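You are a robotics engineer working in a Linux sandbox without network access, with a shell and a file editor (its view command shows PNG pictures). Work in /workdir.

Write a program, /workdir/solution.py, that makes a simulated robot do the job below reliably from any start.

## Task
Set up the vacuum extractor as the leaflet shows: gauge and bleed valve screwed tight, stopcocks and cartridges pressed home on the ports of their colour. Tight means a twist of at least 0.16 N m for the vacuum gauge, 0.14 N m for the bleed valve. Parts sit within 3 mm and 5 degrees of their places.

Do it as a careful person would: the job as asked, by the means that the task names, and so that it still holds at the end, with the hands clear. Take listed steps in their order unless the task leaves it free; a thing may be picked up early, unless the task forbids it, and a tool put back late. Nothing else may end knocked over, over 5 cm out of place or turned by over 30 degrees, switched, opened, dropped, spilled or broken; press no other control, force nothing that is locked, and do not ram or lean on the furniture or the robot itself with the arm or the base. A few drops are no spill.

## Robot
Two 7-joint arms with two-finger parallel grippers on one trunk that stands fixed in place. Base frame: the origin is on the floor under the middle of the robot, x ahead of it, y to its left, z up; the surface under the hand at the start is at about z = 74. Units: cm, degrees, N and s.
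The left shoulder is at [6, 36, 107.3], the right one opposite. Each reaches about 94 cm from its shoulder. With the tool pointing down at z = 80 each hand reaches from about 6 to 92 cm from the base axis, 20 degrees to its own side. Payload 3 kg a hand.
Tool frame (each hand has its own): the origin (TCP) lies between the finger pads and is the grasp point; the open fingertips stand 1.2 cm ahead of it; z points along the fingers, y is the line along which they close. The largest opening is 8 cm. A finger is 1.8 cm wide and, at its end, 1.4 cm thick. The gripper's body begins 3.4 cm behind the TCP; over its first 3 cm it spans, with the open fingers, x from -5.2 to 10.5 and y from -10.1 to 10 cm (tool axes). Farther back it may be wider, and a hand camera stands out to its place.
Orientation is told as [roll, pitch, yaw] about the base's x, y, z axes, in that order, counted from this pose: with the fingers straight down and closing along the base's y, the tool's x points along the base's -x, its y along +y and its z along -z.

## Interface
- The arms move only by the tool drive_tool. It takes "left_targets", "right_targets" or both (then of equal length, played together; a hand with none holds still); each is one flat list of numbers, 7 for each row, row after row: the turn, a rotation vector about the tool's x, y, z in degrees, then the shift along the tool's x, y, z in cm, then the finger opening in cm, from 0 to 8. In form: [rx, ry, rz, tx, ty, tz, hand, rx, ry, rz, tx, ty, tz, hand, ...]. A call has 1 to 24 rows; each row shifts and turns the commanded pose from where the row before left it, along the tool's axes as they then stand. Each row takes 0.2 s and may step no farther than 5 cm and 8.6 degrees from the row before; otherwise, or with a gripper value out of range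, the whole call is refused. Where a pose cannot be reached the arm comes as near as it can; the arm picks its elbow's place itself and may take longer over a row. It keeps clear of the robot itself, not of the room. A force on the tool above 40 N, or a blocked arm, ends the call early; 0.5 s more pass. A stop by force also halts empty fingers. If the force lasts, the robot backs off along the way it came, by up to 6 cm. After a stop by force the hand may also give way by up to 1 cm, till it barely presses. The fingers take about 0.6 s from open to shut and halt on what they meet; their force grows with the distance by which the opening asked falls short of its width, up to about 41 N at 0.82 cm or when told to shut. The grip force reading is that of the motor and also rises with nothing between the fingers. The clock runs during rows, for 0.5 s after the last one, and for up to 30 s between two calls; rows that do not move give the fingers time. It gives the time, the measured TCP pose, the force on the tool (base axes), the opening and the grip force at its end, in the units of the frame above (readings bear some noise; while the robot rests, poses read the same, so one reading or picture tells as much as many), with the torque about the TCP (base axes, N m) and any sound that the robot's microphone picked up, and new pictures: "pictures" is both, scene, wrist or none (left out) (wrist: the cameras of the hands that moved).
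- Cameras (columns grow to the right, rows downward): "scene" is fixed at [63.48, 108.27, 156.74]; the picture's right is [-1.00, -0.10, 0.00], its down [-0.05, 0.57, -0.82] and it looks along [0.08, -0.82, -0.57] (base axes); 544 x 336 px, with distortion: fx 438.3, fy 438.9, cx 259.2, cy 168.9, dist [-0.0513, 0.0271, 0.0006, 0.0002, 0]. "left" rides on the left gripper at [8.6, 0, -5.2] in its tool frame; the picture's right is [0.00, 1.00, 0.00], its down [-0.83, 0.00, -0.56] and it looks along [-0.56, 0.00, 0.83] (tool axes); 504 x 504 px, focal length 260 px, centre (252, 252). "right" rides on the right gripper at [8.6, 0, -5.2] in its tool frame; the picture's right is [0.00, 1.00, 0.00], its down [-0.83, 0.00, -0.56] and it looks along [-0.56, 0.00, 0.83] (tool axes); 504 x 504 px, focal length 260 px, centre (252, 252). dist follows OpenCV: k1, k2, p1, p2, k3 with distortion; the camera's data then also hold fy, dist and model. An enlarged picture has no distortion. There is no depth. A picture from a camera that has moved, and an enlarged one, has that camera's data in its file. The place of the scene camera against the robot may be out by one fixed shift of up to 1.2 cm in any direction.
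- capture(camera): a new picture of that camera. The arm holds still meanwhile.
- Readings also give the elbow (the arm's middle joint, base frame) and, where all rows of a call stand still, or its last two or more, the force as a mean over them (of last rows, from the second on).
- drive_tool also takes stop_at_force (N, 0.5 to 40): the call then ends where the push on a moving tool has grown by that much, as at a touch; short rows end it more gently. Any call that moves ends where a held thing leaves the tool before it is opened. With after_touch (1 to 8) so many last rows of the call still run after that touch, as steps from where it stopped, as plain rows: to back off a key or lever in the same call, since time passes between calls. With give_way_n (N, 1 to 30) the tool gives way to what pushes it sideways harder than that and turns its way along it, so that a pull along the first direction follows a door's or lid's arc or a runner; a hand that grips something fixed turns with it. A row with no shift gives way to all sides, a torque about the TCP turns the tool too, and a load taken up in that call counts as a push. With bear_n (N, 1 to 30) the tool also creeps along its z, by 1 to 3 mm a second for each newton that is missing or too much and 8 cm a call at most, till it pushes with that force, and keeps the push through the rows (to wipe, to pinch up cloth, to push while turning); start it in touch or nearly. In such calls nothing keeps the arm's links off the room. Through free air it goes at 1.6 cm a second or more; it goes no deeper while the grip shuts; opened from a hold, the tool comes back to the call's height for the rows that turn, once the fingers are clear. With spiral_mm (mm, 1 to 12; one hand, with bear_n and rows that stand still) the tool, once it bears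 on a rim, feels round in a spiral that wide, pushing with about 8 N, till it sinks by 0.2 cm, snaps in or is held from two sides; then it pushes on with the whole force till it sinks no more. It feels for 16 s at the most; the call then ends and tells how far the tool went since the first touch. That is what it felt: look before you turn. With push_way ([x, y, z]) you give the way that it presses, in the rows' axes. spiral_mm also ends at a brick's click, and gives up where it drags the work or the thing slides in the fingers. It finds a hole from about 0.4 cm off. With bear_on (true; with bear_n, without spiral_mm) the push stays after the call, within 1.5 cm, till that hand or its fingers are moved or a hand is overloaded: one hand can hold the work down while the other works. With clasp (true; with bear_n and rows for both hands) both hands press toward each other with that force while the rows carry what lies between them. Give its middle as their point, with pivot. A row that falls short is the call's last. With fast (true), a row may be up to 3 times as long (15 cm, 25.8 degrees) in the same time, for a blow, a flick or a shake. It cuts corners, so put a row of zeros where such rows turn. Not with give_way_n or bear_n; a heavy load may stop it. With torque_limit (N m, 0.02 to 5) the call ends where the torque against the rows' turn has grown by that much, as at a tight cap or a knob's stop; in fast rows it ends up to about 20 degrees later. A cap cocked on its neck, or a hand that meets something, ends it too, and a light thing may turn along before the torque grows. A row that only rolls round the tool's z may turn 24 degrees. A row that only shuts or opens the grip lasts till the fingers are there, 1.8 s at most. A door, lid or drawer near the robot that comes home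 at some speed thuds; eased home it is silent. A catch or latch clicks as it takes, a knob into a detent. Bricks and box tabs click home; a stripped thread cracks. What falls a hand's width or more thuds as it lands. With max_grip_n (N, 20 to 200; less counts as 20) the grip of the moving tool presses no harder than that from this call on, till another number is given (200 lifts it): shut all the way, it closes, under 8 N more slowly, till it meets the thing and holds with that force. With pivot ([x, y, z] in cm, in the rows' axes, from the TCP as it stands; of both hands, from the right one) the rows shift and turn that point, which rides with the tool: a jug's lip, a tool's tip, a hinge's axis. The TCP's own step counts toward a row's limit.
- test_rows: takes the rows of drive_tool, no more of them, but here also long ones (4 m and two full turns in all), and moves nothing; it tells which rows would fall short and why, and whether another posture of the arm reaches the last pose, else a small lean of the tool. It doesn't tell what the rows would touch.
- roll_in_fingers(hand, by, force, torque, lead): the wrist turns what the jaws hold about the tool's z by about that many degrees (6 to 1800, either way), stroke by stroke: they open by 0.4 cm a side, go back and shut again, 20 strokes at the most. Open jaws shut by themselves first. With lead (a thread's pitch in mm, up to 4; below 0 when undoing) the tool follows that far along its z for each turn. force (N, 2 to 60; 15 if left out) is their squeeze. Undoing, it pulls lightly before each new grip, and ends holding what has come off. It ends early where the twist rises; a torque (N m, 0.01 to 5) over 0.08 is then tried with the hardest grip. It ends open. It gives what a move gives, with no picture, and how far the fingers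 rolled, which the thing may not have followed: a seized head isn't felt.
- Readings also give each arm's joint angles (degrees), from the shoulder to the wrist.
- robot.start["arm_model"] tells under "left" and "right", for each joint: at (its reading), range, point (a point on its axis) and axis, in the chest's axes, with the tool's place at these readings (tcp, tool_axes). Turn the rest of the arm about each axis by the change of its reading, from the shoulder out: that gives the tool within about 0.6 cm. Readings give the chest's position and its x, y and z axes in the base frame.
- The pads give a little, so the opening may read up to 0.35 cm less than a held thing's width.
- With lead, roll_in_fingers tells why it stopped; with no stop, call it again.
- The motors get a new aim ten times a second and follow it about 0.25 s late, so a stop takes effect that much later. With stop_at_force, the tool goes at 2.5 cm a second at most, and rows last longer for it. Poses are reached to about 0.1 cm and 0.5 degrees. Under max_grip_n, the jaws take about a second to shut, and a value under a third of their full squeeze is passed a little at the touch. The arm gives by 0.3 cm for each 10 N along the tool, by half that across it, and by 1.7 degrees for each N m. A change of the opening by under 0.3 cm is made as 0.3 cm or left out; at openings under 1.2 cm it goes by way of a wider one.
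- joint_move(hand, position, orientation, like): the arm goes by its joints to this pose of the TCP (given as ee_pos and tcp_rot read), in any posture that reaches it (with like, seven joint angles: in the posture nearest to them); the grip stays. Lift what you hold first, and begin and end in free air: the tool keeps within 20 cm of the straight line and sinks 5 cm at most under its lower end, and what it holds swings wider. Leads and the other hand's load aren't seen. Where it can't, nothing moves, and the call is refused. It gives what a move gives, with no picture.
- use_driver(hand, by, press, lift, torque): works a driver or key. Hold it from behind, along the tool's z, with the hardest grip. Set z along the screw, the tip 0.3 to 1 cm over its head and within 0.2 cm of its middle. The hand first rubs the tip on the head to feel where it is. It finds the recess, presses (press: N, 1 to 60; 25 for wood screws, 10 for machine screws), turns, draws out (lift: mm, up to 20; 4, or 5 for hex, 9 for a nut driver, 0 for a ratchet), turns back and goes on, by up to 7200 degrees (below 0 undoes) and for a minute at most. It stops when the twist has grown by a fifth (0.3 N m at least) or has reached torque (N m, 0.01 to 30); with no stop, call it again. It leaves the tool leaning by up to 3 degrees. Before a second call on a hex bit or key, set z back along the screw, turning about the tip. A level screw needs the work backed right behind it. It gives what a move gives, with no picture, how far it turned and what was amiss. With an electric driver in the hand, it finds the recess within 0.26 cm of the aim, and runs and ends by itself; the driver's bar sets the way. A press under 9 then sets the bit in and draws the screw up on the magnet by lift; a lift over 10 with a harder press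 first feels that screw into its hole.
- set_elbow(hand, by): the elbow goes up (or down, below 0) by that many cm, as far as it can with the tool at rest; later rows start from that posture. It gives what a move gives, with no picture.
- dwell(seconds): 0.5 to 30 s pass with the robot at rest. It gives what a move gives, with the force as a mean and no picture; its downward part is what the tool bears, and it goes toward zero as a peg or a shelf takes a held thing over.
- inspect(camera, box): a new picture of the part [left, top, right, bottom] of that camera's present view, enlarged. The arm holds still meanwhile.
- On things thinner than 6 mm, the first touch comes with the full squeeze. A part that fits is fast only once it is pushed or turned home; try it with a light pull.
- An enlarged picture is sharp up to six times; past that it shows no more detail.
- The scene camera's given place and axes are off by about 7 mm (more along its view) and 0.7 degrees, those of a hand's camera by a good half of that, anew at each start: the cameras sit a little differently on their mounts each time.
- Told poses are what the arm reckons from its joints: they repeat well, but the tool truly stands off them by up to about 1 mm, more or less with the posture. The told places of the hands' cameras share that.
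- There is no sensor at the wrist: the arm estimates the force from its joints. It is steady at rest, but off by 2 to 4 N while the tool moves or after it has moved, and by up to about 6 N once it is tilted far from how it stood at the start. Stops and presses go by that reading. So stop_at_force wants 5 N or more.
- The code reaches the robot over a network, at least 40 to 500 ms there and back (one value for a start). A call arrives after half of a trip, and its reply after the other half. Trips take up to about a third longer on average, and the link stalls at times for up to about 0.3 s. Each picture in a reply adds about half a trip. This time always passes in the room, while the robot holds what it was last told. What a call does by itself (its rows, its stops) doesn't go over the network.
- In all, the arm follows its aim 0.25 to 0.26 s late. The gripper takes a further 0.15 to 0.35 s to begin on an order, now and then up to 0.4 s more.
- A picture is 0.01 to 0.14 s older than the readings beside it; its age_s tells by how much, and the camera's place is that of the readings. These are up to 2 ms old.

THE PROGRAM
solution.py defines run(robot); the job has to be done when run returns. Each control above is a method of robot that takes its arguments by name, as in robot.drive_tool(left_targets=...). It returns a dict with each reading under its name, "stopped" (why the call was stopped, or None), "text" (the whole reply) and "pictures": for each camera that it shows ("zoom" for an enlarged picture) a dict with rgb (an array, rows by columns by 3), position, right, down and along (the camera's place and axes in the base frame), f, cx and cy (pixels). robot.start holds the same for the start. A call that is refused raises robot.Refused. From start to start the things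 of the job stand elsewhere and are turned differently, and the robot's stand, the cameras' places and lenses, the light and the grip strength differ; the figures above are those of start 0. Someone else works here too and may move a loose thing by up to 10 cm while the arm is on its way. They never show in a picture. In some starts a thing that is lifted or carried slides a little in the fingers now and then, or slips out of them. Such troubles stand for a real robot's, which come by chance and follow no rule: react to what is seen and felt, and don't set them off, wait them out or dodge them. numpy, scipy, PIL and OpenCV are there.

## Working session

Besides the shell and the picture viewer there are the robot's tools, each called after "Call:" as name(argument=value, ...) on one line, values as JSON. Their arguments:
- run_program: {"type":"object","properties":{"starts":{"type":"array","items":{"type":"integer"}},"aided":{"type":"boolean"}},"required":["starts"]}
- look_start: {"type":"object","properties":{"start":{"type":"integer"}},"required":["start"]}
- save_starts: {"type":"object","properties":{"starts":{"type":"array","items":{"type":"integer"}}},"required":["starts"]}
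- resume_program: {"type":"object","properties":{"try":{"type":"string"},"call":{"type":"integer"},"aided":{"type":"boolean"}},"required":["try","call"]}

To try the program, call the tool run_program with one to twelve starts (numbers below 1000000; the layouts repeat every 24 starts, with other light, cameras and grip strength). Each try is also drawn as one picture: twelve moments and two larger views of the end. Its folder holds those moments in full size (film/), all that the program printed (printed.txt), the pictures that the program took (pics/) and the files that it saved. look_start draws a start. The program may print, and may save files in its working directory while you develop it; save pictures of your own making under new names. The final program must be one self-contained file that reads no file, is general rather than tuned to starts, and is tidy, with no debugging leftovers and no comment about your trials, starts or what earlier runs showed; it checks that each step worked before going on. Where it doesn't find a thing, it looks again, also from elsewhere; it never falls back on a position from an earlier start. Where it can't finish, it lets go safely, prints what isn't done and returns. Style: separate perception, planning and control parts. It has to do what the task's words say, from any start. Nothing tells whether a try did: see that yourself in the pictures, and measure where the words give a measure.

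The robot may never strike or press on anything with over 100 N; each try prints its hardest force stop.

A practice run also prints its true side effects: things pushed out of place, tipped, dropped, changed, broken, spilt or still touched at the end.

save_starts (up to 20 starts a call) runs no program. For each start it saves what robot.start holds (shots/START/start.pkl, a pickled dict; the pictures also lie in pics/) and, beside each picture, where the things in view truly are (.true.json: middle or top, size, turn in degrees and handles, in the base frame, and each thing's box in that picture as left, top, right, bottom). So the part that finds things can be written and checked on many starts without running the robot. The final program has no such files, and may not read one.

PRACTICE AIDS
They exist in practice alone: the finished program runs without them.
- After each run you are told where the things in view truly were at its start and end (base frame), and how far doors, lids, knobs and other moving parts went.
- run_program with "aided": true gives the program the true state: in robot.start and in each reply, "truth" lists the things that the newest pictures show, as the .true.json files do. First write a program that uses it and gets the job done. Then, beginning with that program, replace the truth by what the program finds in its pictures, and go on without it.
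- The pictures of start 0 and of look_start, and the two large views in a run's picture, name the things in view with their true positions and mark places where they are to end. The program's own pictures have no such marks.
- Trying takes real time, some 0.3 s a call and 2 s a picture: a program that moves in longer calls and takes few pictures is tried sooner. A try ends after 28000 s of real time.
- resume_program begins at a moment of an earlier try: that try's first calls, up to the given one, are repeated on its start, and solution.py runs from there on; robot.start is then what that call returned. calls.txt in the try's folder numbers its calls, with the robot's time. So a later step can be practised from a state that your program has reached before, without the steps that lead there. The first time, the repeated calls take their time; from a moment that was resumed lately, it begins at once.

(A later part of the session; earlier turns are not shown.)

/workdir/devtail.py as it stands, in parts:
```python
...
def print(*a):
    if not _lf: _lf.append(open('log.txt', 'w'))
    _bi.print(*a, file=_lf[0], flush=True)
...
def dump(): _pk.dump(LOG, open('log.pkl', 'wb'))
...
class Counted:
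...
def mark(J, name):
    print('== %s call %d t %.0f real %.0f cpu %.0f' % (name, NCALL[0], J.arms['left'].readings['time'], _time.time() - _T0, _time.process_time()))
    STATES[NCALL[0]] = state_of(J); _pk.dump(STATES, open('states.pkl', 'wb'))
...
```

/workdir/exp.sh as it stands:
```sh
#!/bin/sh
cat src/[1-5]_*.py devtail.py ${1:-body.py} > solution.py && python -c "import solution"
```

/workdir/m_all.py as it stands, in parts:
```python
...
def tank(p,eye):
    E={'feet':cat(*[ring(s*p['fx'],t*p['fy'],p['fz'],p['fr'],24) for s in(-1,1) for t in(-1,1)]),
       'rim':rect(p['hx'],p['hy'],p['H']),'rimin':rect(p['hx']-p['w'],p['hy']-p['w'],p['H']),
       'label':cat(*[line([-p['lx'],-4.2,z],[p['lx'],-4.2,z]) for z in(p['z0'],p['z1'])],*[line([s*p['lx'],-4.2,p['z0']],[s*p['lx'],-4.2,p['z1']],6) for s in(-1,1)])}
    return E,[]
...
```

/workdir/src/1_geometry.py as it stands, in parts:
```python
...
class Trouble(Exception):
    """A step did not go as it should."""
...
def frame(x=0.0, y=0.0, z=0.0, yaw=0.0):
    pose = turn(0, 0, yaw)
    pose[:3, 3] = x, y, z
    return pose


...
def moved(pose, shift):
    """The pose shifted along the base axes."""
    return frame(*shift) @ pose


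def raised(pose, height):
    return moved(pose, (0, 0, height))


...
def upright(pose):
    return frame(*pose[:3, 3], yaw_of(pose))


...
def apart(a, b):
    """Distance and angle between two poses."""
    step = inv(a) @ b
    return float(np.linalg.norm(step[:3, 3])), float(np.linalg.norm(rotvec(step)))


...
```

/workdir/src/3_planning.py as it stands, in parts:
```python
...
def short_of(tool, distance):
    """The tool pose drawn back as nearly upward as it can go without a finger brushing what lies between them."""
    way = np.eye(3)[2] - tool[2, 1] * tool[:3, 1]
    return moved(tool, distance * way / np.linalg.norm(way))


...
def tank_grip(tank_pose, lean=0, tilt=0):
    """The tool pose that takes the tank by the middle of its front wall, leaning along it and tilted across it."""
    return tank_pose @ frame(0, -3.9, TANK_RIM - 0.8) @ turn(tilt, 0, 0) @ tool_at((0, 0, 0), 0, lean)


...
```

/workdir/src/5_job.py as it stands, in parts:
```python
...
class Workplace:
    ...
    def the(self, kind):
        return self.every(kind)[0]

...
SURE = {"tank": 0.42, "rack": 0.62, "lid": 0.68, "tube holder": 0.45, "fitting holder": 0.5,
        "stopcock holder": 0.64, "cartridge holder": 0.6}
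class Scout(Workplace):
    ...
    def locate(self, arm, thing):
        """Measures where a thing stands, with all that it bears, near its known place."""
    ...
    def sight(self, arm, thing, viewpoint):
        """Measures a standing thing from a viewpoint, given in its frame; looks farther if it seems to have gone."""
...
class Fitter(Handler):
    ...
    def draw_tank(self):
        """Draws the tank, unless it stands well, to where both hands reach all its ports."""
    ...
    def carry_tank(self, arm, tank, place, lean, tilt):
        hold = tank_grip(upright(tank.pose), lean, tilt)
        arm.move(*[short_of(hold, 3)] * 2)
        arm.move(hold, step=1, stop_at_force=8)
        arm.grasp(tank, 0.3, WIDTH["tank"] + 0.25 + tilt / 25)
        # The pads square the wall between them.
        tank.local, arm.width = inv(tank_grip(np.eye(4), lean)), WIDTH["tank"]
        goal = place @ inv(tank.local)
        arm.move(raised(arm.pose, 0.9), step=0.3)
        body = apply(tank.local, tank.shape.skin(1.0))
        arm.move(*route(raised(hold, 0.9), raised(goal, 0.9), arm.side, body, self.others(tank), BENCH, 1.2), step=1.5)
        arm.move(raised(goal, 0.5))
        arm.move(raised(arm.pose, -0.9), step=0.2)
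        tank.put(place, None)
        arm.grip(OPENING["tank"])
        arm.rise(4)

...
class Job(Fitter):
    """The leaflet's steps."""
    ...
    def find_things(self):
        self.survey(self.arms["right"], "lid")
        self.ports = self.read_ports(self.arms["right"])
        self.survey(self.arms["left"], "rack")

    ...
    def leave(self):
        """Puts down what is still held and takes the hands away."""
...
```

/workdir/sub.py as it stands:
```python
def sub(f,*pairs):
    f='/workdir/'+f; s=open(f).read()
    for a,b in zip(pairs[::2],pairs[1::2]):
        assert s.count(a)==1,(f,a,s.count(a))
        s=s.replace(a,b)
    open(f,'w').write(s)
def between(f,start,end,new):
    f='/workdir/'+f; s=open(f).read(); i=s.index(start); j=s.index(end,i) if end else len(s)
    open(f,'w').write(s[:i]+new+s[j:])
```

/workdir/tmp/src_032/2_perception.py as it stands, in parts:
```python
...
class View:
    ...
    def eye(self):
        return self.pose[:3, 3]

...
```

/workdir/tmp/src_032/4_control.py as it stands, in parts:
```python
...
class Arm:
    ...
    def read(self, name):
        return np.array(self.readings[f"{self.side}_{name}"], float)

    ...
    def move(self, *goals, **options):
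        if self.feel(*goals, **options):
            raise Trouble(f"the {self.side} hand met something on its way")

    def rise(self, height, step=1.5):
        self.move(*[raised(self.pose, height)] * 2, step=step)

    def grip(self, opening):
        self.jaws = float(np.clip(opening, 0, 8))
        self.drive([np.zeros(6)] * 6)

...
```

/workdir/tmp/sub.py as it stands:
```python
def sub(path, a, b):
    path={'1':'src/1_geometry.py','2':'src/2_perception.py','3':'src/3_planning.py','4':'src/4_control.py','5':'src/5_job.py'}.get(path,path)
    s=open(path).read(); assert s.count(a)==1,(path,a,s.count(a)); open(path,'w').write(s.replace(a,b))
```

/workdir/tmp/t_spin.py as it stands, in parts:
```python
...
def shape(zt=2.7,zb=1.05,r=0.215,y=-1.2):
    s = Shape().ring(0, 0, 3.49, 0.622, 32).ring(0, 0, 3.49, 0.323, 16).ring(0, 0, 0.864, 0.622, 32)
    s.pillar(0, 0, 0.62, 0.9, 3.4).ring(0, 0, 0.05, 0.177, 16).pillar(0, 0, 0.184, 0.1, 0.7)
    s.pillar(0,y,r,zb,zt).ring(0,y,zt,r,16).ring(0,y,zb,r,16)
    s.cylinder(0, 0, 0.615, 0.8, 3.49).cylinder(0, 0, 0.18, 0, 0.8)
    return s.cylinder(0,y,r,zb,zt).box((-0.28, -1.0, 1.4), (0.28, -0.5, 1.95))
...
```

View /workdir/runs/034_start11/film.png

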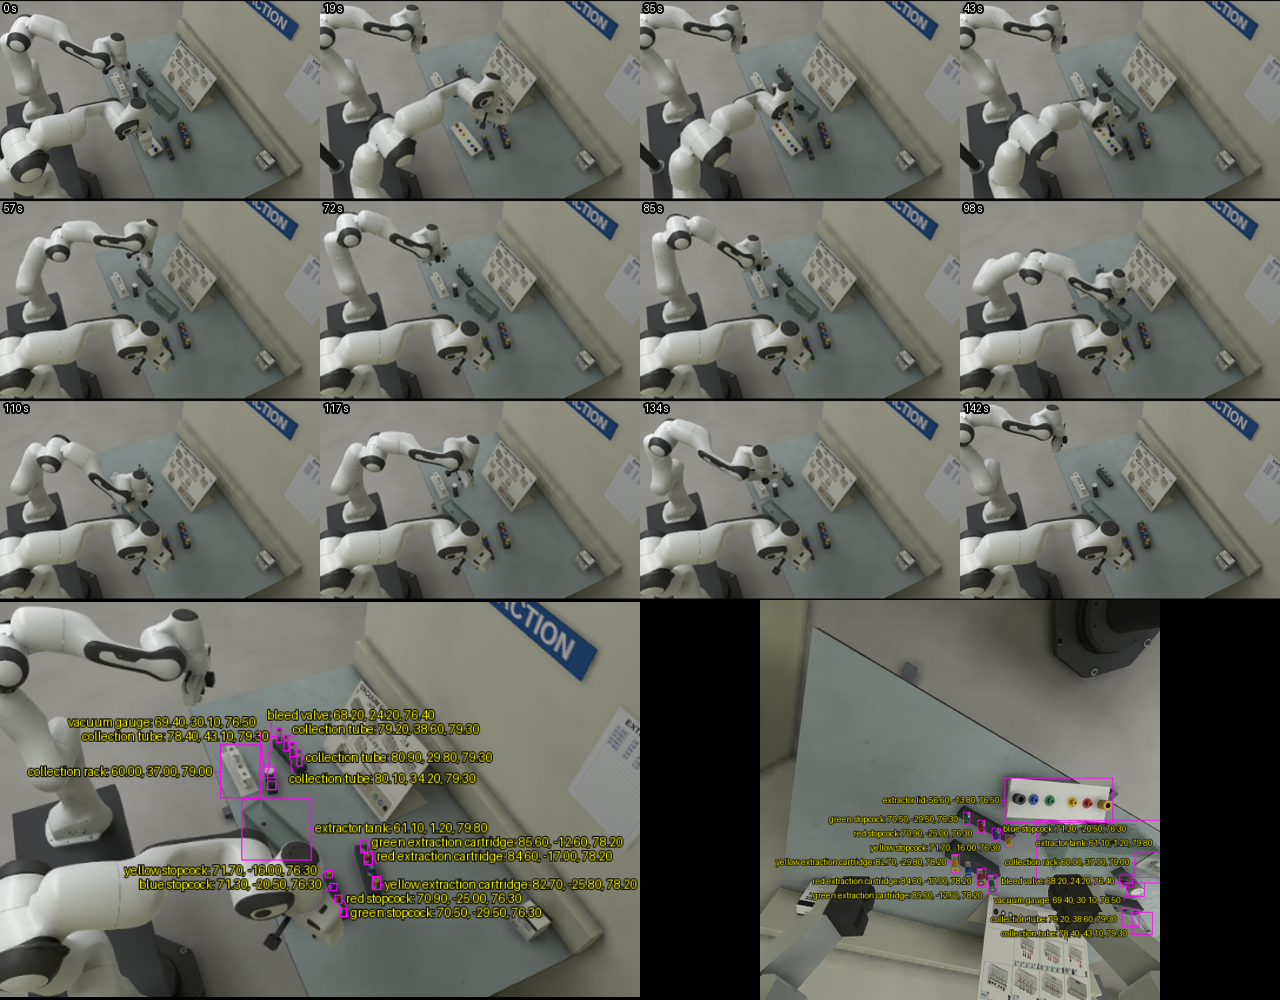

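```bash
cd /workdir && sed -n 30,48p runs/034_start11/calls.txt | cut -c1-220; ls runs/034_start11/film; sed -n 28,40p runs/023_start48/calls.txt | cut -c1-200
```

```text
30 84.5 s inspect
31 91.4 s drive_tool
32 91.8 s inspect
33 93.6 s drive_tool
34 95.6 s drive_tool
35 97.9 s drive_tool
36 99.5 s drive_tool
37 102.9 s drive_tool
38 103.9 s drive_tool
39 105.7 s drive_tool
40 108.4 s drive_tool
41 110.0 s drive_tool
42 112.2 s drive_tool
43 112.4 s inspect
44 117.0 s drive_tool
45 117.3 s inspect
46 121.5 s drive_tool
47 121.8 s inspect
48 127.2 s drive_tool
00_0s.png
01_19s.png
02_35s.png
03_43s.png
04_57s.png
05_72s.png
06_85s.png
07_98s.png
08_110s.png
09_117s.png
10_134s.png
11_142s.png
28 70.1 s inspect
29 75.9 s drive_tool
30 76.0 s inspect
31 77.4 s drive_tool
32 79.0 s drive_tool
33 81.2 s drive_tool
34 82.7 s drive_tool
35 84.7 s drive_tool
36 85.5 s drive_tool
37 87.1 s drive_tool
38 89.9 s drive_tool
39 92.1 s drive_tool
40 92.3 s inspect
```

```bash
cd /workdir && python -c "
import cv2,numpy as np
ims=[cv2.imread('runs/034_start11/film/'+n) for n in ('07_98s.png','08_110s.png','09_117s.png','11_142s.png')]
h,w=ims[0].shape[:2]; print(h,w)
ims=[cv2.resize(i[int(h*.2):int(h*.85),int(w*.2):int(w*.7)],None,fx=2,fy=2) for i in ims]
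cv2.imwrite('tmp/m.png',np.vstack([np.hstack(ims[:2]),np.hstack(ims[2:])]))
"; ls runs/034_start11/pics | tail -12
```

```text
400 640
044_zoom.json
044_zoom.png
058_zoom.json
058_zoom.png
061_zoom.json
061_zoom.png
063_zoom.json
063_zoom.png
066_zoom.json
066_zoom.png
070_zoom.json
070_zoom.png
```

View /workdir/tmp/m.png

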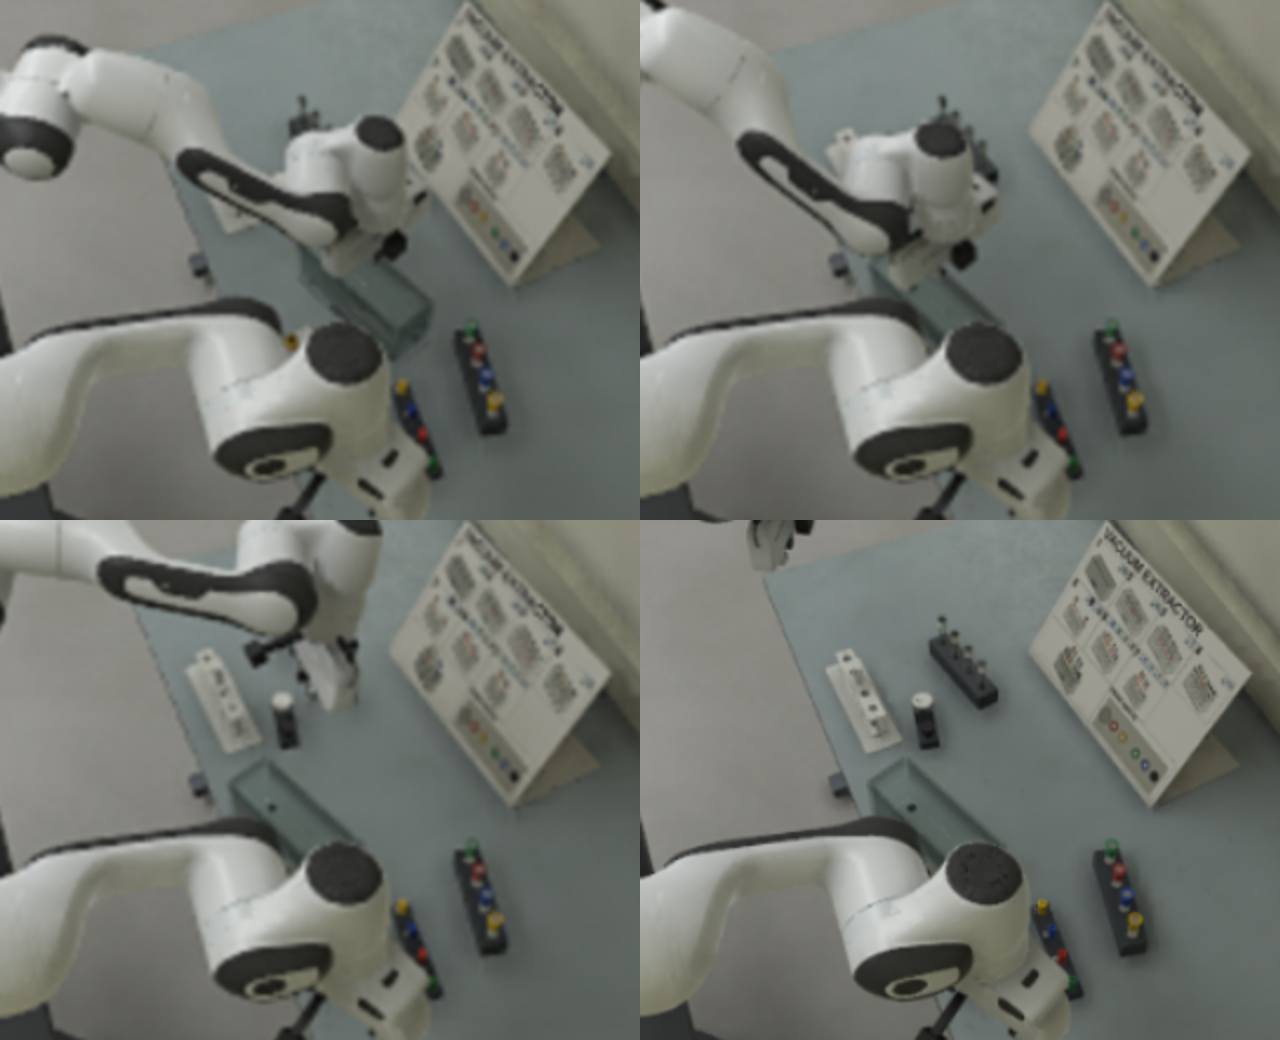

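```bash
cd /workdir && cat > tmp/b_tank.py <<'E'

def run(robot):
    J = Job(Counted(robot))
    try:
        J.find_things(); arm, tank = J.arms['left'], J.the('tank')
        for _ in range(4):
            try: J.draw_tank(); break
            except Moved as t: print(t)
        for dx, dy, lean, tilt in ((0, 0, 0, 0), (1.5, 0, 0, 0), (3, 0, 0, 0), (6, 0, 0, 0), (-3, 0, 0, 0), (-6, 0, 0, 0), (0, 7.8, 0, 0), (0, 0, -14, 0), (0, 0, -14, 12), (0, 0, 0, 21), (4, 0, -14, 0)):
            arm.jaws = 2.4
            J.sight(arm, tank, raised(tank_grip(np.eye(4)), 9))
            true = tank.pose; wrong = true @ frame(dx, dy)
            hold = tank_grip(upright(wrong), lean, tilt)
            arm.move(*[short_of(hold, 3)] * 2); arm.move(hold, step=1, stop_at_force=8)
            print('CASE', dx, dy, lean, tilt)
            tank.pose = wrong; J.locate(arm, tank)
            arm.grip(0)
            tank.pose = wrong; J.locate(arm, tank)
            arm.grip(2.4); arm.rise(4); tank.pose = true
        print('DONE')
    except Exception:
        print(_tb.format_exc()[-900:])
    mark(J, 'end'); dump()
E
./exp.sh tmp/b_tank.py
```

```text
(no output)
```

Call:
run_program(starts=[133,4])

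```text
start 133: the program ran to its end; ended at 203 s after 101 calls; force stops 0; side effects: none; picture: runs/035_start133/film.png
truly, at the start (base frame, cm): extractor tank middle [76.6, 2.8, 79.8], turned -74.0 degrees; collection rack middle [59.9, 35.3, 79.0], turned -83.0 degrees; collection tube middle [87.0, 32.3, 79.3], turned -120.0 degrees; collection tube middle [84.7, 28.4, 79.3], turned -120.0 degrees; collection tube middle [82.5, 24.5, 79.3], turned -120.0 degrees; collection tube middle [80.2, 20.6, 79.3], turned -120.0 degrees; extractor lid middle [62.3, -13.4, 76.6], turned -91.0 degrees; vacuum gauge middle [71.9, 26.2, 76.5], turned -115.0 degrees; bleed valve middle [69.4, 20.7, 76.4], turned -115.0 degrees; red stopcock middle [70.0, -25.6, 76.3], turned -88.0 degrees; yellow stopcock middle [69.8, -16.6, 76.3], turned -88.0 degrees; green stopcock middle [70.2, -30.1, 76.3], turned -88.0 degrees; blue stopcock middle [69.9, -21.1, 76.3], turned -88.0 degrees; red extraction cartridge middle [84.4, -19.1, 78.2], turned -124.0 degrees; yellow extraction cartridge middle [79.4, -26.6, 78.2], turned -124.0 degrees; green extraction cartridge middle [86.9, -15.4, 78.2], turned -124.0 degrees
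truly, at the end (base frame, cm): extractor tank middle [80.2, 0.4, 79.8], turned -92.0 degrees; collection rack middle [59.9, 35.3, 79.0], turned -83.0 degrees; collection tube middle [87.0, 32.3, 79.3], turned -120.0 degrees; collection tube middle [84.7, 28.4, 79.3], turned -120.0 degrees; collection tube middle [82.5, 24.5, 79.3], turned -120.0 degrees; collection tube middle [80.2, 20.6, 79.3], turned -120.0 degrees; extractor lid middle [62.3, -13.4, 76.6], turned -91.0 degrees; vacuum gauge middle [71.9, 26.2, 76.5], turned -115.0 degrees; bleed valve middle [69.4, 20.7, 76.4], turned -115.0 degrees; red stopcock middle [70.0, -25.6, 76.3], turned -88.0 degrees; yellow stopcock middle [69.8, -16.6, 76.3], turned -88.0 degrees; green stopcock middle [70.2, -30.1, 76.3], turned -88.0 degrees; blue stopcock middle [69.9, -21.1, 76.3], turned -88.0 degrees; red extraction cartridge middle [84.4, -19.1, 78.2], turned -124.0 degrees; yellow extraction cartridge middle [79.4, -26.6, 78.2], turned -124.0 degrees; green extraction cartridge middle [86.9, -15.4, 78.2], turned -124.0 degrees

start 4: the program ran to its end; ended at 129 s after 63 calls; force stops 0; side effects: vm tank is still touched; picture: runs/035_start4/film.png
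truly, at the start (base frame, cm): extractor tank middle [78.1, 3.1, 79.8], turned -73.0 degrees; collection rack middle [59.2, 29.4, 79.0], turned -85.0 degrees; collection tube middle [84.1, 36.0, 79.3], turned -95.0 degrees; collection tube middle [83.7, 31.6, 79.3], turned -95.0 degrees; collection tube middle [83.3, 27.1, 79.3], turned -95.0 degrees; collection tube middle [82.9, 22.6, 79.3], turned -95.0 degrees; extractor lid middle [59.4, -25.9, 76.6], turned -85.0 degrees; vacuum gauge middle [70.4, 34.5, 76.5], turned -107.0 degrees; bleed valve middle [68.7, 28.7, 76.4], turned -107.0 degrees; red stopcock middle [70.6, -27.8, 76.3], turned -90.0 degrees; yellow stopcock middle [70.7, -18.8, 76.3], turned -90.0 degrees; green stopcock middle [70.6, -32.3, 76.3], turned -90.0 degrees; blue stopcock middle [70.7, -23.3, 76.3], turned -90.0 degrees; red extraction cartridge middle [81.7, -23.7, 78.2], turned -63.0 degrees; yellow extraction cartridge middle [85.8, -31.7, 78.2], turned -63.0 degrees; green extraction cartridge middle [79.7, -19.7, 78.2], turned -63.0 degrees
truly, at the end (base frame, cm): extractor tank middle [63.6, -1.1, 79.8], turned -71.0 degrees; collection rack middle [59.2, 29.4, 79.0], turned -85.0 degrees; collection tube middle [84.1, 36.0, 79.3], turned -95.0 degrees; collection tube middle [83.7, 31.6, 79.3], turned -95.0 degrees; collection tube middle [83.3, 27.1, 79.3], turned -95.0 degrees; collection tube middle [82.9, 22.6, 79.3], turned -95.0 degrees; extractor lid middle [59.4, -25.9, 76.6], turned -85.0 degrees; vacuum gauge middle [70.4, 34.5, 76.5], turned -107.0 degrees; bleed valve middle [68.7, 28.7, 76.4], turned -107.0 degrees; red stopcock middle [70.6, -27.8, 76.3], turned -90.0 degrees; yellow stopcock middle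 [70.7, -18.8, 76.3], turned -90.0 degrees; green stopcock middle [70.6, -32.3, 76.3], turned -90.0 degrees; blue stopcock middle [70.7, -23.3, 76.3], turned -90.0 degrees; red extraction cartridge middle [81.7, -23.7, 78.2], turned -63.0 degrees; yellow extraction cartridge middle [85.8, -31.7, 78.2], turned -63.0 degrees; green extraction cartridge middle [79.7, -19.7, 78.2], turned -63.0 degrees
```

```bash
cd /workdir && for s in 133 4; do echo ==== $s; sed -n '/== tank/,$p' runs/035_start$s/log.txt | grep -A2 -E "CASE|Trace|Trouble" | grep -v "^--" | sed 's/locate tank//; s/(.*) change//' | paste - - - | cut -c1-170; done
```

```text
==== 133
CASE 0 0 0 0	  [12]  0.81  [-0.   -0.01  0.02] rot [ 0.02 -0.    0.02] 	  [13]  0.81  [-0.02 -0.    0.02] rot [-0.   -0.01  0.02] 
CASE 1.5 0 0 0	  [15]  0.79  [-1.51  0.01  0.02] rot [ 0.   -0.01 -0.02] 	  [16]  0.75  [-1.5   0.01  0.02] rot [-0.01 -0.01 -0.02] 
CASE 3 0 0 0	  [18]  0.45  [-1.29 -0.02  0.02] rot [-0.01 -0.02  0.43] 	  [19]  0.43  [-1.3  -0.06  0.  ] rot [-0.01 -0.01  0.5 ] 
CASE 6 0 0 0	  [21]  0.31  [0.09 0.06 0.05] rot [ 0.01 -0.03  0.4 ] 	  [22]  0.28  [-0.12  0.04  0.03] rot [ 0.01 -0.02  0.33] 
CASE -3 0 0 0	  [24]  0.36  [-0.02 -0.08  0.04] rot [ 0.01 -0.01  0.09] 	  [25]  0.34  [-0.01 -0.09  0.07] rot [-0.04 -0.03  0.33] 
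CASE -6 0 0 0	  [27]  0.07  [ 1.28 -0.36 -0.02] rot [-0.03 -0.01  2.62] 	  [28]  0.09  [-1.36  1.5  -0.  ] rot [-0.03 -0.01 -3.84] 
Traceback (most recent call last):	  File "solution.py", line 2186, in run	    J.sight(arm, tank, raised(tank_grip(np.eye(4)), 9))
==== 4
CASE 0 0 0 0	  [11]  0.81  [-0.01 -0.01  0.01] rot [ 0.02 -0.    0.03] 	  [12]  0.73  [ 0.   -0.02  0.02] rot [ 0.02 -0.   -0.04] 
CASE 1.5 0 0 0	  [14]  0.71  [-1.49  0.01  0.02] rot [-0.01  0.   -0.01] 	  [15]  0.66  [-1.49 -0.    0.04] rot [-0.01 -0.01  0.02] 
Traceback (most recent call last):	  File "solution.py", line 2189, in run	    arm.move(*[short_of(hold, 3)] * 2); arm.move(hold, step=1, stop_at_force=8)
== end call 63 t 129 real 139 cpu 23		
```

```bash
cd /workdir && python - <<'E'
exec(open('tmp/sub.py').read())
sub('5','''        hold = tank_grip(upright(tank.pose), lean, tilt)
        arm.move(*[short_of(hold, 3)] * 2)
        arm.move(hold, step=1, stop_at_force=8)
''','''        before = upright(tank.pose)
        hold = tank_grip(before, lean, tilt)
        arm.move(*[short_of(hold, 3)] * 2)
        arm.move(hold, step=1, stop_at_force=8)
        if self.locate(arm, tank)[0] < SURE["tank"] or apart(before, tank.pose)[0] > 0.8:
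            raise Trouble("the tank is not in its place")
''')
E
cat > tmp/b_tank.py <<'E'

def run(robot):
    global plan_tank_grip, plan_tank
    J = Job(Counted(robot))
    try:
        J.find_things(); arm, tank = J.arms['left'], J.the('tank')
        ptg, pt = plan_tank_grip, plan_tank
        def draw():
            global plan_tank_grip, plan_tank
            for _ in range(4):
                try: J.draw_tank(); break
                except Moved as t: print(t); plan_tank_grip, plan_tank = ptg, pt
        draw()
        for lean, tilt in ((-14, 0), (-14, 12), (0, 18), (-7, 27)):
            home = upright(tank.pose); far = moved(home, (3, 0, 0))
            for place, slant in ((far, None), (home, (lean, tilt))):
                print('slant', slant)
                plan_tank = lambda *a: place; plan_tank_grip = ptg if slant is None else lambda *a: slant
                draw()
        print('DONE')
    except Exception:
        print(_tb.format_exc()[-900:])
    try: J.leave()
    except Exception: print(_tb.format_exc()[-900:])
    mark(J, 'end'); dump()
E
./exp.sh tmp/b_tank.py
```

```text
(no output)
```

Call:
run_program(starts=[11,4,20,1])

```text
start 11: the program ran to its end; ended at 303 s after 150 calls; force stops 0; side effects: none; picture: runs/036_start11/film.png
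truly, at the start (base frame, cm): extractor tank middle [79.6, 5.1, 79.8], turned -71.0 degrees; collection rack middle [60.0, 37.0, 79.0], turned -88.0 degrees; collection tube middle [78.4, 43.1, 79.3], turned -79.0 degrees; collection tube middle [79.2, 38.6, 79.3], turned -79.0 degrees; collection tube middle [80.1, 34.2, 79.3], turned -79.0 degrees; collection tube middle [80.9, 29.8, 79.3], turned -79.0 degrees; extractor lid middle [61.1, -12.7, 76.6], turned -78.0 degrees; vacuum gauge middle [69.4, 30.1, 76.5], turned -101.0 degrees; bleed valve middle [68.2, 24.2, 76.4], turned -101.0 degrees; red stopcock middle [70.9, -25.0, 76.3], turned -95.0 degrees; yellow stopcock middle [71.7, -16.0, 76.3], turned -95.0 degrees; green stopcock middle [70.5, -29.5, 76.3], turned -95.0 degrees; blue stopcock middle [71.3, -20.5, 76.3], turned -95.0 degrees; red extraction cartridge middle [84.6, -17.0, 78.2], turned -102.0 degrees; yellow extraction cartridge middle [82.7, -25.8, 78.2], turned -102.0 degrees; green extraction cartridge middle [85.6, -12.6, 78.2], turned -102.0 degrees
truly, at the end (base frame, cm): extractor tank middle [67.7, 5.0, 79.8], turned -69.0 degrees; collection rack middle [60.0, 37.0, 79.0], turned -88.0 degrees; collection tube middle [78.4, 43.1, 79.3], turned -79.0 degrees; collection tube middle [79.2, 38.6, 79.3], turned -79.0 degrees; collection tube middle [80.1, 34.2, 79.3], turned -79.0 degrees; collection tube middle [80.9, 29.8, 79.3], turned -79.0 degrees; extractor lid middle [61.1, -12.7, 76.6], turned -78.0 degrees; vacuum gauge middle [69.4, 30.1, 76.5], turned -101.0 degrees; bleed valve middle [68.2, 24.2, 76.4], turned -101.0 degrees; red stopcock middle [70.9, -25.0, 76.3], turned -95.0 degrees; yellow stopcock middle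 [71.7, -16.0, 76.3], turned -95.0 degrees; green stopcock middle [70.5, -29.5, 76.3], turned -95.0 degrees; blue stopcock middle [71.3, -20.5, 76.3], turned -95.0 degrees; red extraction cartridge middle [84.6, -17.0, 78.2], turned -102.0 degrees; yellow extraction cartridge middle [82.7, -25.8, 78.2], turned -102.0 degrees; green extraction cartridge middle [85.6, -12.6, 78.2], turned -102.0 degrees

start 4: the program ran to its end; ended at 280 s after 155 calls; force stops 0; side effects: none; picture: runs/036_start4/film.png
truly, at the start (base frame, cm): extractor tank middle [78.1, 3.1, 79.8], turned -73.0 degrees; collection rack middle [59.2, 29.4, 79.0], turned -85.0 degrees; collection tube middle [84.1, 36.0, 79.3], turned -95.0 degrees; collection tube middle [83.7, 31.6, 79.3], turned -95.0 degrees; collection tube middle [83.3, 27.1, 79.3], turned -95.0 degrees; collection tube middle [82.9, 22.6, 79.3], turned -95.0 degrees; extractor lid middle [59.4, -25.9, 76.6], turned -85.0 degrees; vacuum gauge middle [70.4, 34.5, 76.5], turned -107.0 degrees; bleed valve middle [68.7, 28.7, 76.4], turned -107.0 degrees; red stopcock middle [70.6, -27.8, 76.3], turned -90.0 degrees; yellow stopcock middle [70.7, -18.8, 76.3], turned -90.0 degrees; green stopcock middle [70.6, -32.3, 76.3], turned -90.0 degrees; blue stopcock middle [70.7, -23.3, 76.3], turned -90.0 degrees; red extraction cartridge middle [81.7, -23.7, 78.2], turned -63.0 degrees; yellow extraction cartridge middle [85.8, -31.7, 78.2], turned -63.0 degrees; green extraction cartridge middle [79.7, -19.7, 78.2], turned -63.0 degrees
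truly, at the end (base frame, cm): extractor tank middle [68.1, 4.8, 79.8], turned -71.0 degrees; collection rack middle [59.2, 29.4, 79.0], turned -85.0 degrees; collection tube middle [84.1, 36.0, 79.3], turned -95.0 degrees; collection tube middle [83.7, 31.6, 79.3], turned -95.0 degrees; collection tube middle [83.3, 27.1, 79.3], turned -95.0 degrees; collection tube middle [82.9, 22.6, 79.3], turned -95.0 degrees; extractor lid middle [59.4, -25.9, 76.6], turned -85.0 degrees; vacuum gauge middle [70.4, 34.5, 76.5], turned -107.0 degrees; bleed valve middle [68.7, 28.7, 76.4], turned -107.0 degrees; red stopcock middle [70.6, -27.8, 76.3], turned -90.0 degrees; yellow stopcock middle [70.7, -18.8, 76.3], turned -90.0 degrees; green stopcock middle [70.6, -32.3, 76.3], turned -90.0 degrees; blue stopcock middle [70.7, -23.3, 76.3], turned -90.0 degrees; red extraction cartridge middle [81.7, -23.7, 78.2], turned -63.0 degrees; yellow extraction cartridge middle [85.8, -31.7, 78.2], turned -63.0 degrees; green extraction cartridge middle [79.7, -19.7, 78.2], turned -63.0 degrees

start 20: the program ran to its end; ended at 266 s after 155 calls; force stops 0; side effects: none; picture: runs/036_start20/film.png
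truly, at the start (base frame, cm): extractor tank middle [78.2, 6.8, 79.8], turned -118.0 degrees; collection rack middle [57.6, 33.5, 79.0], turned -91.0 degrees; collection tube middle [87.8, 41.0, 79.3], turned -99.0 degrees; collection tube middle [87.1, 36.5, 79.3], turned -99.0 degrees; collection tube middle [86.4, 32.1, 79.3], turned -99.0 degrees; collection tube middle [85.7, 27.6, 79.3], turned -99.0 degrees; extractor lid middle [59.9, -15.7, 76.6], turned -86.0 degrees; vacuum gauge middle [74.0, 33.3, 76.5], turned -71.0 degrees; bleed valve middle [75.9, 27.6, 76.4], turned -71.0 degrees; red stopcock middle [70.2, -26.6, 76.3], turned -88.0 degrees; yellow stopcock middle [69.9, -17.6, 76.3], turned -88.0 degrees; green stopcock middle [70.4, -31.0, 76.3], turned -88.0 degrees; blue stopcock middle [70.0, -22.1, 76.3], turned -88.0 degrees; red extraction cartridge middle [79.3, -24.3, 78.2], turned -97.0 degrees; yellow extraction cartridge middle [78.2, -33.2, 78.2], turned -97.0 degrees; green extraction cartridge middle [79.9, -19.8, 78.2], turned -97.0 degrees
truly, at the end (base frame, cm): extractor tank middle [67.6, 5.6, 79.8], turned -69.0 degrees; collection rack middle [57.6, 33.5, 79.0], turned -91.0 degrees; collection tube middle [87.8, 41.0, 79.3], turned -99.0 degrees; collection tube middle [87.1, 36.5, 79.3], turned -99.0 degrees; collection tube middle [86.4, 32.1, 79.3], turned -99.0 degrees; collection tube middle [85.7, 27.6, 79.3], turned -99.0 degrees; extractor lid middle [59.9, -15.7, 76.6], turned -86.0 degrees; vacuum gauge middle [74.0, 33.3, 76.5], turned -71.0 degrees; bleed valve middle [75.9, 27.6, 76.4], turned -71.0 degrees; red stopcock middle [70.2, -26.6, 76.3], turned -88.0 degrees; yellow stopcock middle [69.9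, -17.6, 76.3], turned -88.0 degrees; green stopcock middle [70.4, -31.0, 76.3], turned -88.0 degrees; blue stopcock middle [70.0, -22.1, 76.3], turned -88.0 degrees; red extraction cartridge middle [79.3, -24.3, 78.2], turned -97.0 degrees; yellow extraction cartridge middle [78.2, -33.2, 78.2], turned -97.0 degrees; green extraction cartridge middle [79.9, -19.8, 78.2], turned -97.0 degrees

start 1: the program ran to its end; ended at 256 s after 141 calls; force stops 0; side effects: none; picture: runs/036_start1/film.png
truly, at the start (base frame, cm): extractor tank middle [78.9, 7.4, 79.8], turned -98.0 degrees; collection rack middle [60.9, 24.0, 79.0], turned -87.0 degrees; collection tube middle [81.1, 39.4, 79.3], turned -58.0 degrees; collection tube middle [83.5, 35.6, 79.3], turned -58.0 degrees; collection tube middle [85.8, 31.7, 79.3], turned -58.0 degrees; collection tube middle [88.2, 27.9, 79.3], turned -58.0 degrees; extractor lid middle [58.5, -18.9, 76.6], turned -89.0 degrees; vacuum gauge middle [69.3, 25.7, 76.5], turned -95.0 degrees; bleed valve middle [68.7, 19.7, 76.4], turned -95.0 degrees; red stopcock middle [72.9, -17.5, 76.3], turned -66.0 degrees; yellow stopcock middle [69.2, -9.3, 76.3], turned -66.0 degrees; green stopcock middle [74.8, -21.6, 76.3], turned -66.0 degrees; blue stopcock middle [71.1, -13.4, 76.3], turned -66.0 degrees; red extraction cartridge middle [83.7, -19.6, 78.2], turned -81.0 degrees; yellow extraction cartridge middle [85.1, -28.5, 78.2], turned -81.0 degrees; green extraction cartridge middle [82.9, -15.2, 78.2], turned -81.0 degrees
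truly, at the end (base frame, cm): extractor tank middle [79.0, 7.7, 79.8], turned -95.0 degrees; collection rack middle [60.9, 24.0, 79.0], turned -87.0 degrees; collection tube middle [81.1, 39.4, 79.3], turned -58.0 degrees; collection tube middle [83.5, 35.6, 79.3], turned -58.0 degrees; collection tube middle [85.8, 31.7, 79.3], turned -58.0 degrees; collection tube middle [88.2, 27.9, 79.3], turned -58.0 degrees; extractor lid middle [58.5, -18.9, 76.6], turned -89.0 degrees; vacuum gauge middle [69.3, 25.7, 76.5], turned -95.0 degrees; bleed valve middle [68.7, 19.7, 76.4], turned -95.0 degrees; red stopcock middle [72.9, -17.5, 76.3], turned -66.0 degrees; yellow stopcock middle [69.2, -9.3, 76.3], turned -66.0 degrees; green stopcock middle [74.8, -21.6, 76.3], turned -66.0 degrees; blue stopcock middle [71.1, -13.4, 76.3], turned -66.0 degrees; red extraction cartridge middle [83.7, -19.6, 78.2], turned -81.0 degrees; yellow extraction cartridge middle [85.1, -28.5, 78.2], turned -81.0 degrees; green extraction cartridge middle [82.9, -15.2, 78.2], turned -81.0 degrees
```

```bash
cd /workdir && for s in 11 4 20 1; do echo ==== $s; sed -n '/== tank/,$p' runs/036_start$s/log.txt | grep -v "^==" | sed -E 's/ *\[[0-9]+\] locate tank ([0-9.]+) .*/\1/; s/ *grasp tank o ([0-9.]+).*/g\1/; s/ *\[[0-9]+\] search (.*) next.*/S\1/' | tr '\n' ' ' | sed 's/slant/\n/g' | cut -c1-260; echo; done
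```

```text
==== 11
0.80 0.76 g0.6 0.79 
 None 0.76 0.76 g0.6 0.78 
 (-14, 0) 0.74 0.67 g0.6 0.78 
 None 0.77     drive {'stop_at_force': 8}  call 76 t 166.5 [64.11, 3.72, 86.95] [0.3, -0.1, -69.5] F [0.6, -1.6, 0.0] Tz 0.04 o 2.4 0.0 row 3 (left hand): touch  S0.58 (71.53 1.12 74.06 | yaw -70.27 tilt 0.04) the left hand met something on its way 0.72 0.74 g
 (-14, 12) 
 None 0.73 0.75 g0.6 0.77 
 (0, 18) 0.73 0.53 g1.12 0.80 
 None 0.75 0.76 g0.6 0.77 
 (-7, 27) 0.75 0.42 g1.44 0.81 DONE 

==== 4
0.78 0.76 g0.6 0.80 
 None 0.81 0.80 g0.6 0.74 
 (-14, 0) 0.82 0.48 g0.6 0.82 
 None 0.79 0.81 g0.6 0.81 
 (-14, 12) 0.76 0.55 g0.88 0.77 
 None 0.78 0.77 g0.6 0.77 
 (0, 18) 0.79 0.51 g1.12 0.78 
 None 0.84 0.77 g0.6 0.79 
 (-7, 27) 0.78 0.45 g1.3 0.80 DONE 

==== 20
0.86 0.83 g0.61 0.82 
 None 0.84 0.87 g0.61 0.84 
 (-14, 0) 0.84 0.72 g0.61 0.83 
 None 0.85 0.87 g0.61 0.84 
 (-14, 12) 0.84 0.61 g0.93 0.83 
 None 0.84 0.86 g0.61 0.84 
 (0, 18) 0.85 0.63 g1.15 0.83 
 None 0.84 0.85 g0.61 0.85 
 (-7, 27) 0.84 0.52 g1.54 0.82 DONE 

==== 1

 None 0.78 0.85 g0.6 0.81 
 (-14, 0) 0.80 0.71 g0.6 0.82 
 None 0.78 0.86 g0.6 0.79 
 (-14, 12) 0.79 0.55 g0.92 0.81 
 None 0.80 0.80 g0.6 0.82 
 (0, 18) 0.80 0.59 g1.12 0.81 
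 None 0.82 0.85 g0.6 0.80 
 (-7, 27) 0.80 0.53 g1.47 0.83 DONE 
```

```bash
cd /workdir && python - <<'E'
exec(open('tmp/sub.py').read())
sub('5','''        if self.locate(arm, tank)[0] < SURE["tank"] or apart(before, tank.pose)[0] > 0.8:
''','''        if self.locate(arm, tank)[0] < 0.45 - (abs(lean) + tilt) / 200 or apart(before, tank.pose)[0] > 0.8:
''')
E
./exp.sh; cat rep.sh; cat tmp/b3.py
```

```text
#!/bin/sh
# non-routine lines of each log
for d in runs/$1*; do echo "#### $d"; grep -vE '^  \[[0-9]+\] (locate|measure|search)|^    (drive|roll_|grasp|inserted)|^  calib|^== [^f]' $d/log.txt | cut -c1-${2:-210} | head -${3:-14}; done
SEED = 3; MODES = ['r', 'lg', 'lg', 'r', 'rlg']; TRIES = 6

def run(robot):
    J = Job(Counted(robot)); rng = np.random.default_rng(int(abs(robot.start['left_ee_pos'][0]) * 1000) + SEED)
    mode = MODES[int(rng.integers(len(MODES)))]; print('MODE', mode); fails = []
    def attempt(part, base, spot, slip):
        if len(fails) > 1: return
        if slip: SLIPS[part] = int(rng.choice([1, 2, 3, 4, 5, 6, 7, 8, 9, 10, 11, 13] if part.kind not in LONG else [6, 8, 10, 11, 12, 13, 14]))
        try: J.install(part, base, spot); print('RESULT ok', part, 'slip' if slip else ''); return True
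        except Exception:
            print('RESULT FAIL', part, _tb.format_exc()[-300:]); SLIPS.pop(part, None); fails.append(part)
            J.leave(); part.lost = False
            if part.carrier is not None: part.put(part.pose, None)
    try:
        J.find_things(); J.draw_tank(); tank, rack, lid = map(J.the, ('tank', 'rack', 'lid'))
        if 'r' in mode or 't' in mode or apart(plan_tank(tank, J.others(tank, rack)), tank.pose)[0] > 3:
            if attempt(rack, tank, frame(0, 0, TANK_FLOOR), 'r' in mode) and 't' in mode:
                for tube, x in list(zip(J.every('tube'), sorted(PORTS, key=abs)))[:3]: attempt(tube, rack, frame(x, 0, RACK_BASE), True)
        if set(mode) & set('lgsc'):
            J.draw_tank()
            if attempt(lid, tank, frame(0, 0, TANK_RIM - LID_UNDERSIDE), 'l' in mode):
                if 'g' in mode:
                    if rack.carrier is None: pass
                    for kind, x in BOSSES.items(): attempt(J.the(kind), lid, frame(x, 0, BOSS_TOP - STEM), True)
                if 's' in mode or 'c' in mode:
                    J.read_colours(J.arms['right'], 'stopcock'); ok = []
                    for part in sorted(J.every('stopcock'), key=lambda part: J.ports[part.colour])[:3]:
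                        if attempt(part, lid, frame(J.ports[part.colour], 0, STOPCOCK_FOOT), 's' in mode): ok.append(part.colour)
                    if 'c' in mode:
                        J.read_colours(J.arms['right'], 'cartridge')
                        for part in sorted(J.every('cartridge'), key=lambda part: J.ports[part.colour]):
                            if part.colour in ok: attempt(part, lid, frame(J.ports[part.colour], 0, CARTRIDGE_FOOT), True)
        J.leave(); print('DONE')
    except Exception:
        print(_tb.format_exc()[-900:])
    mark(J, 'end'); dump()
```

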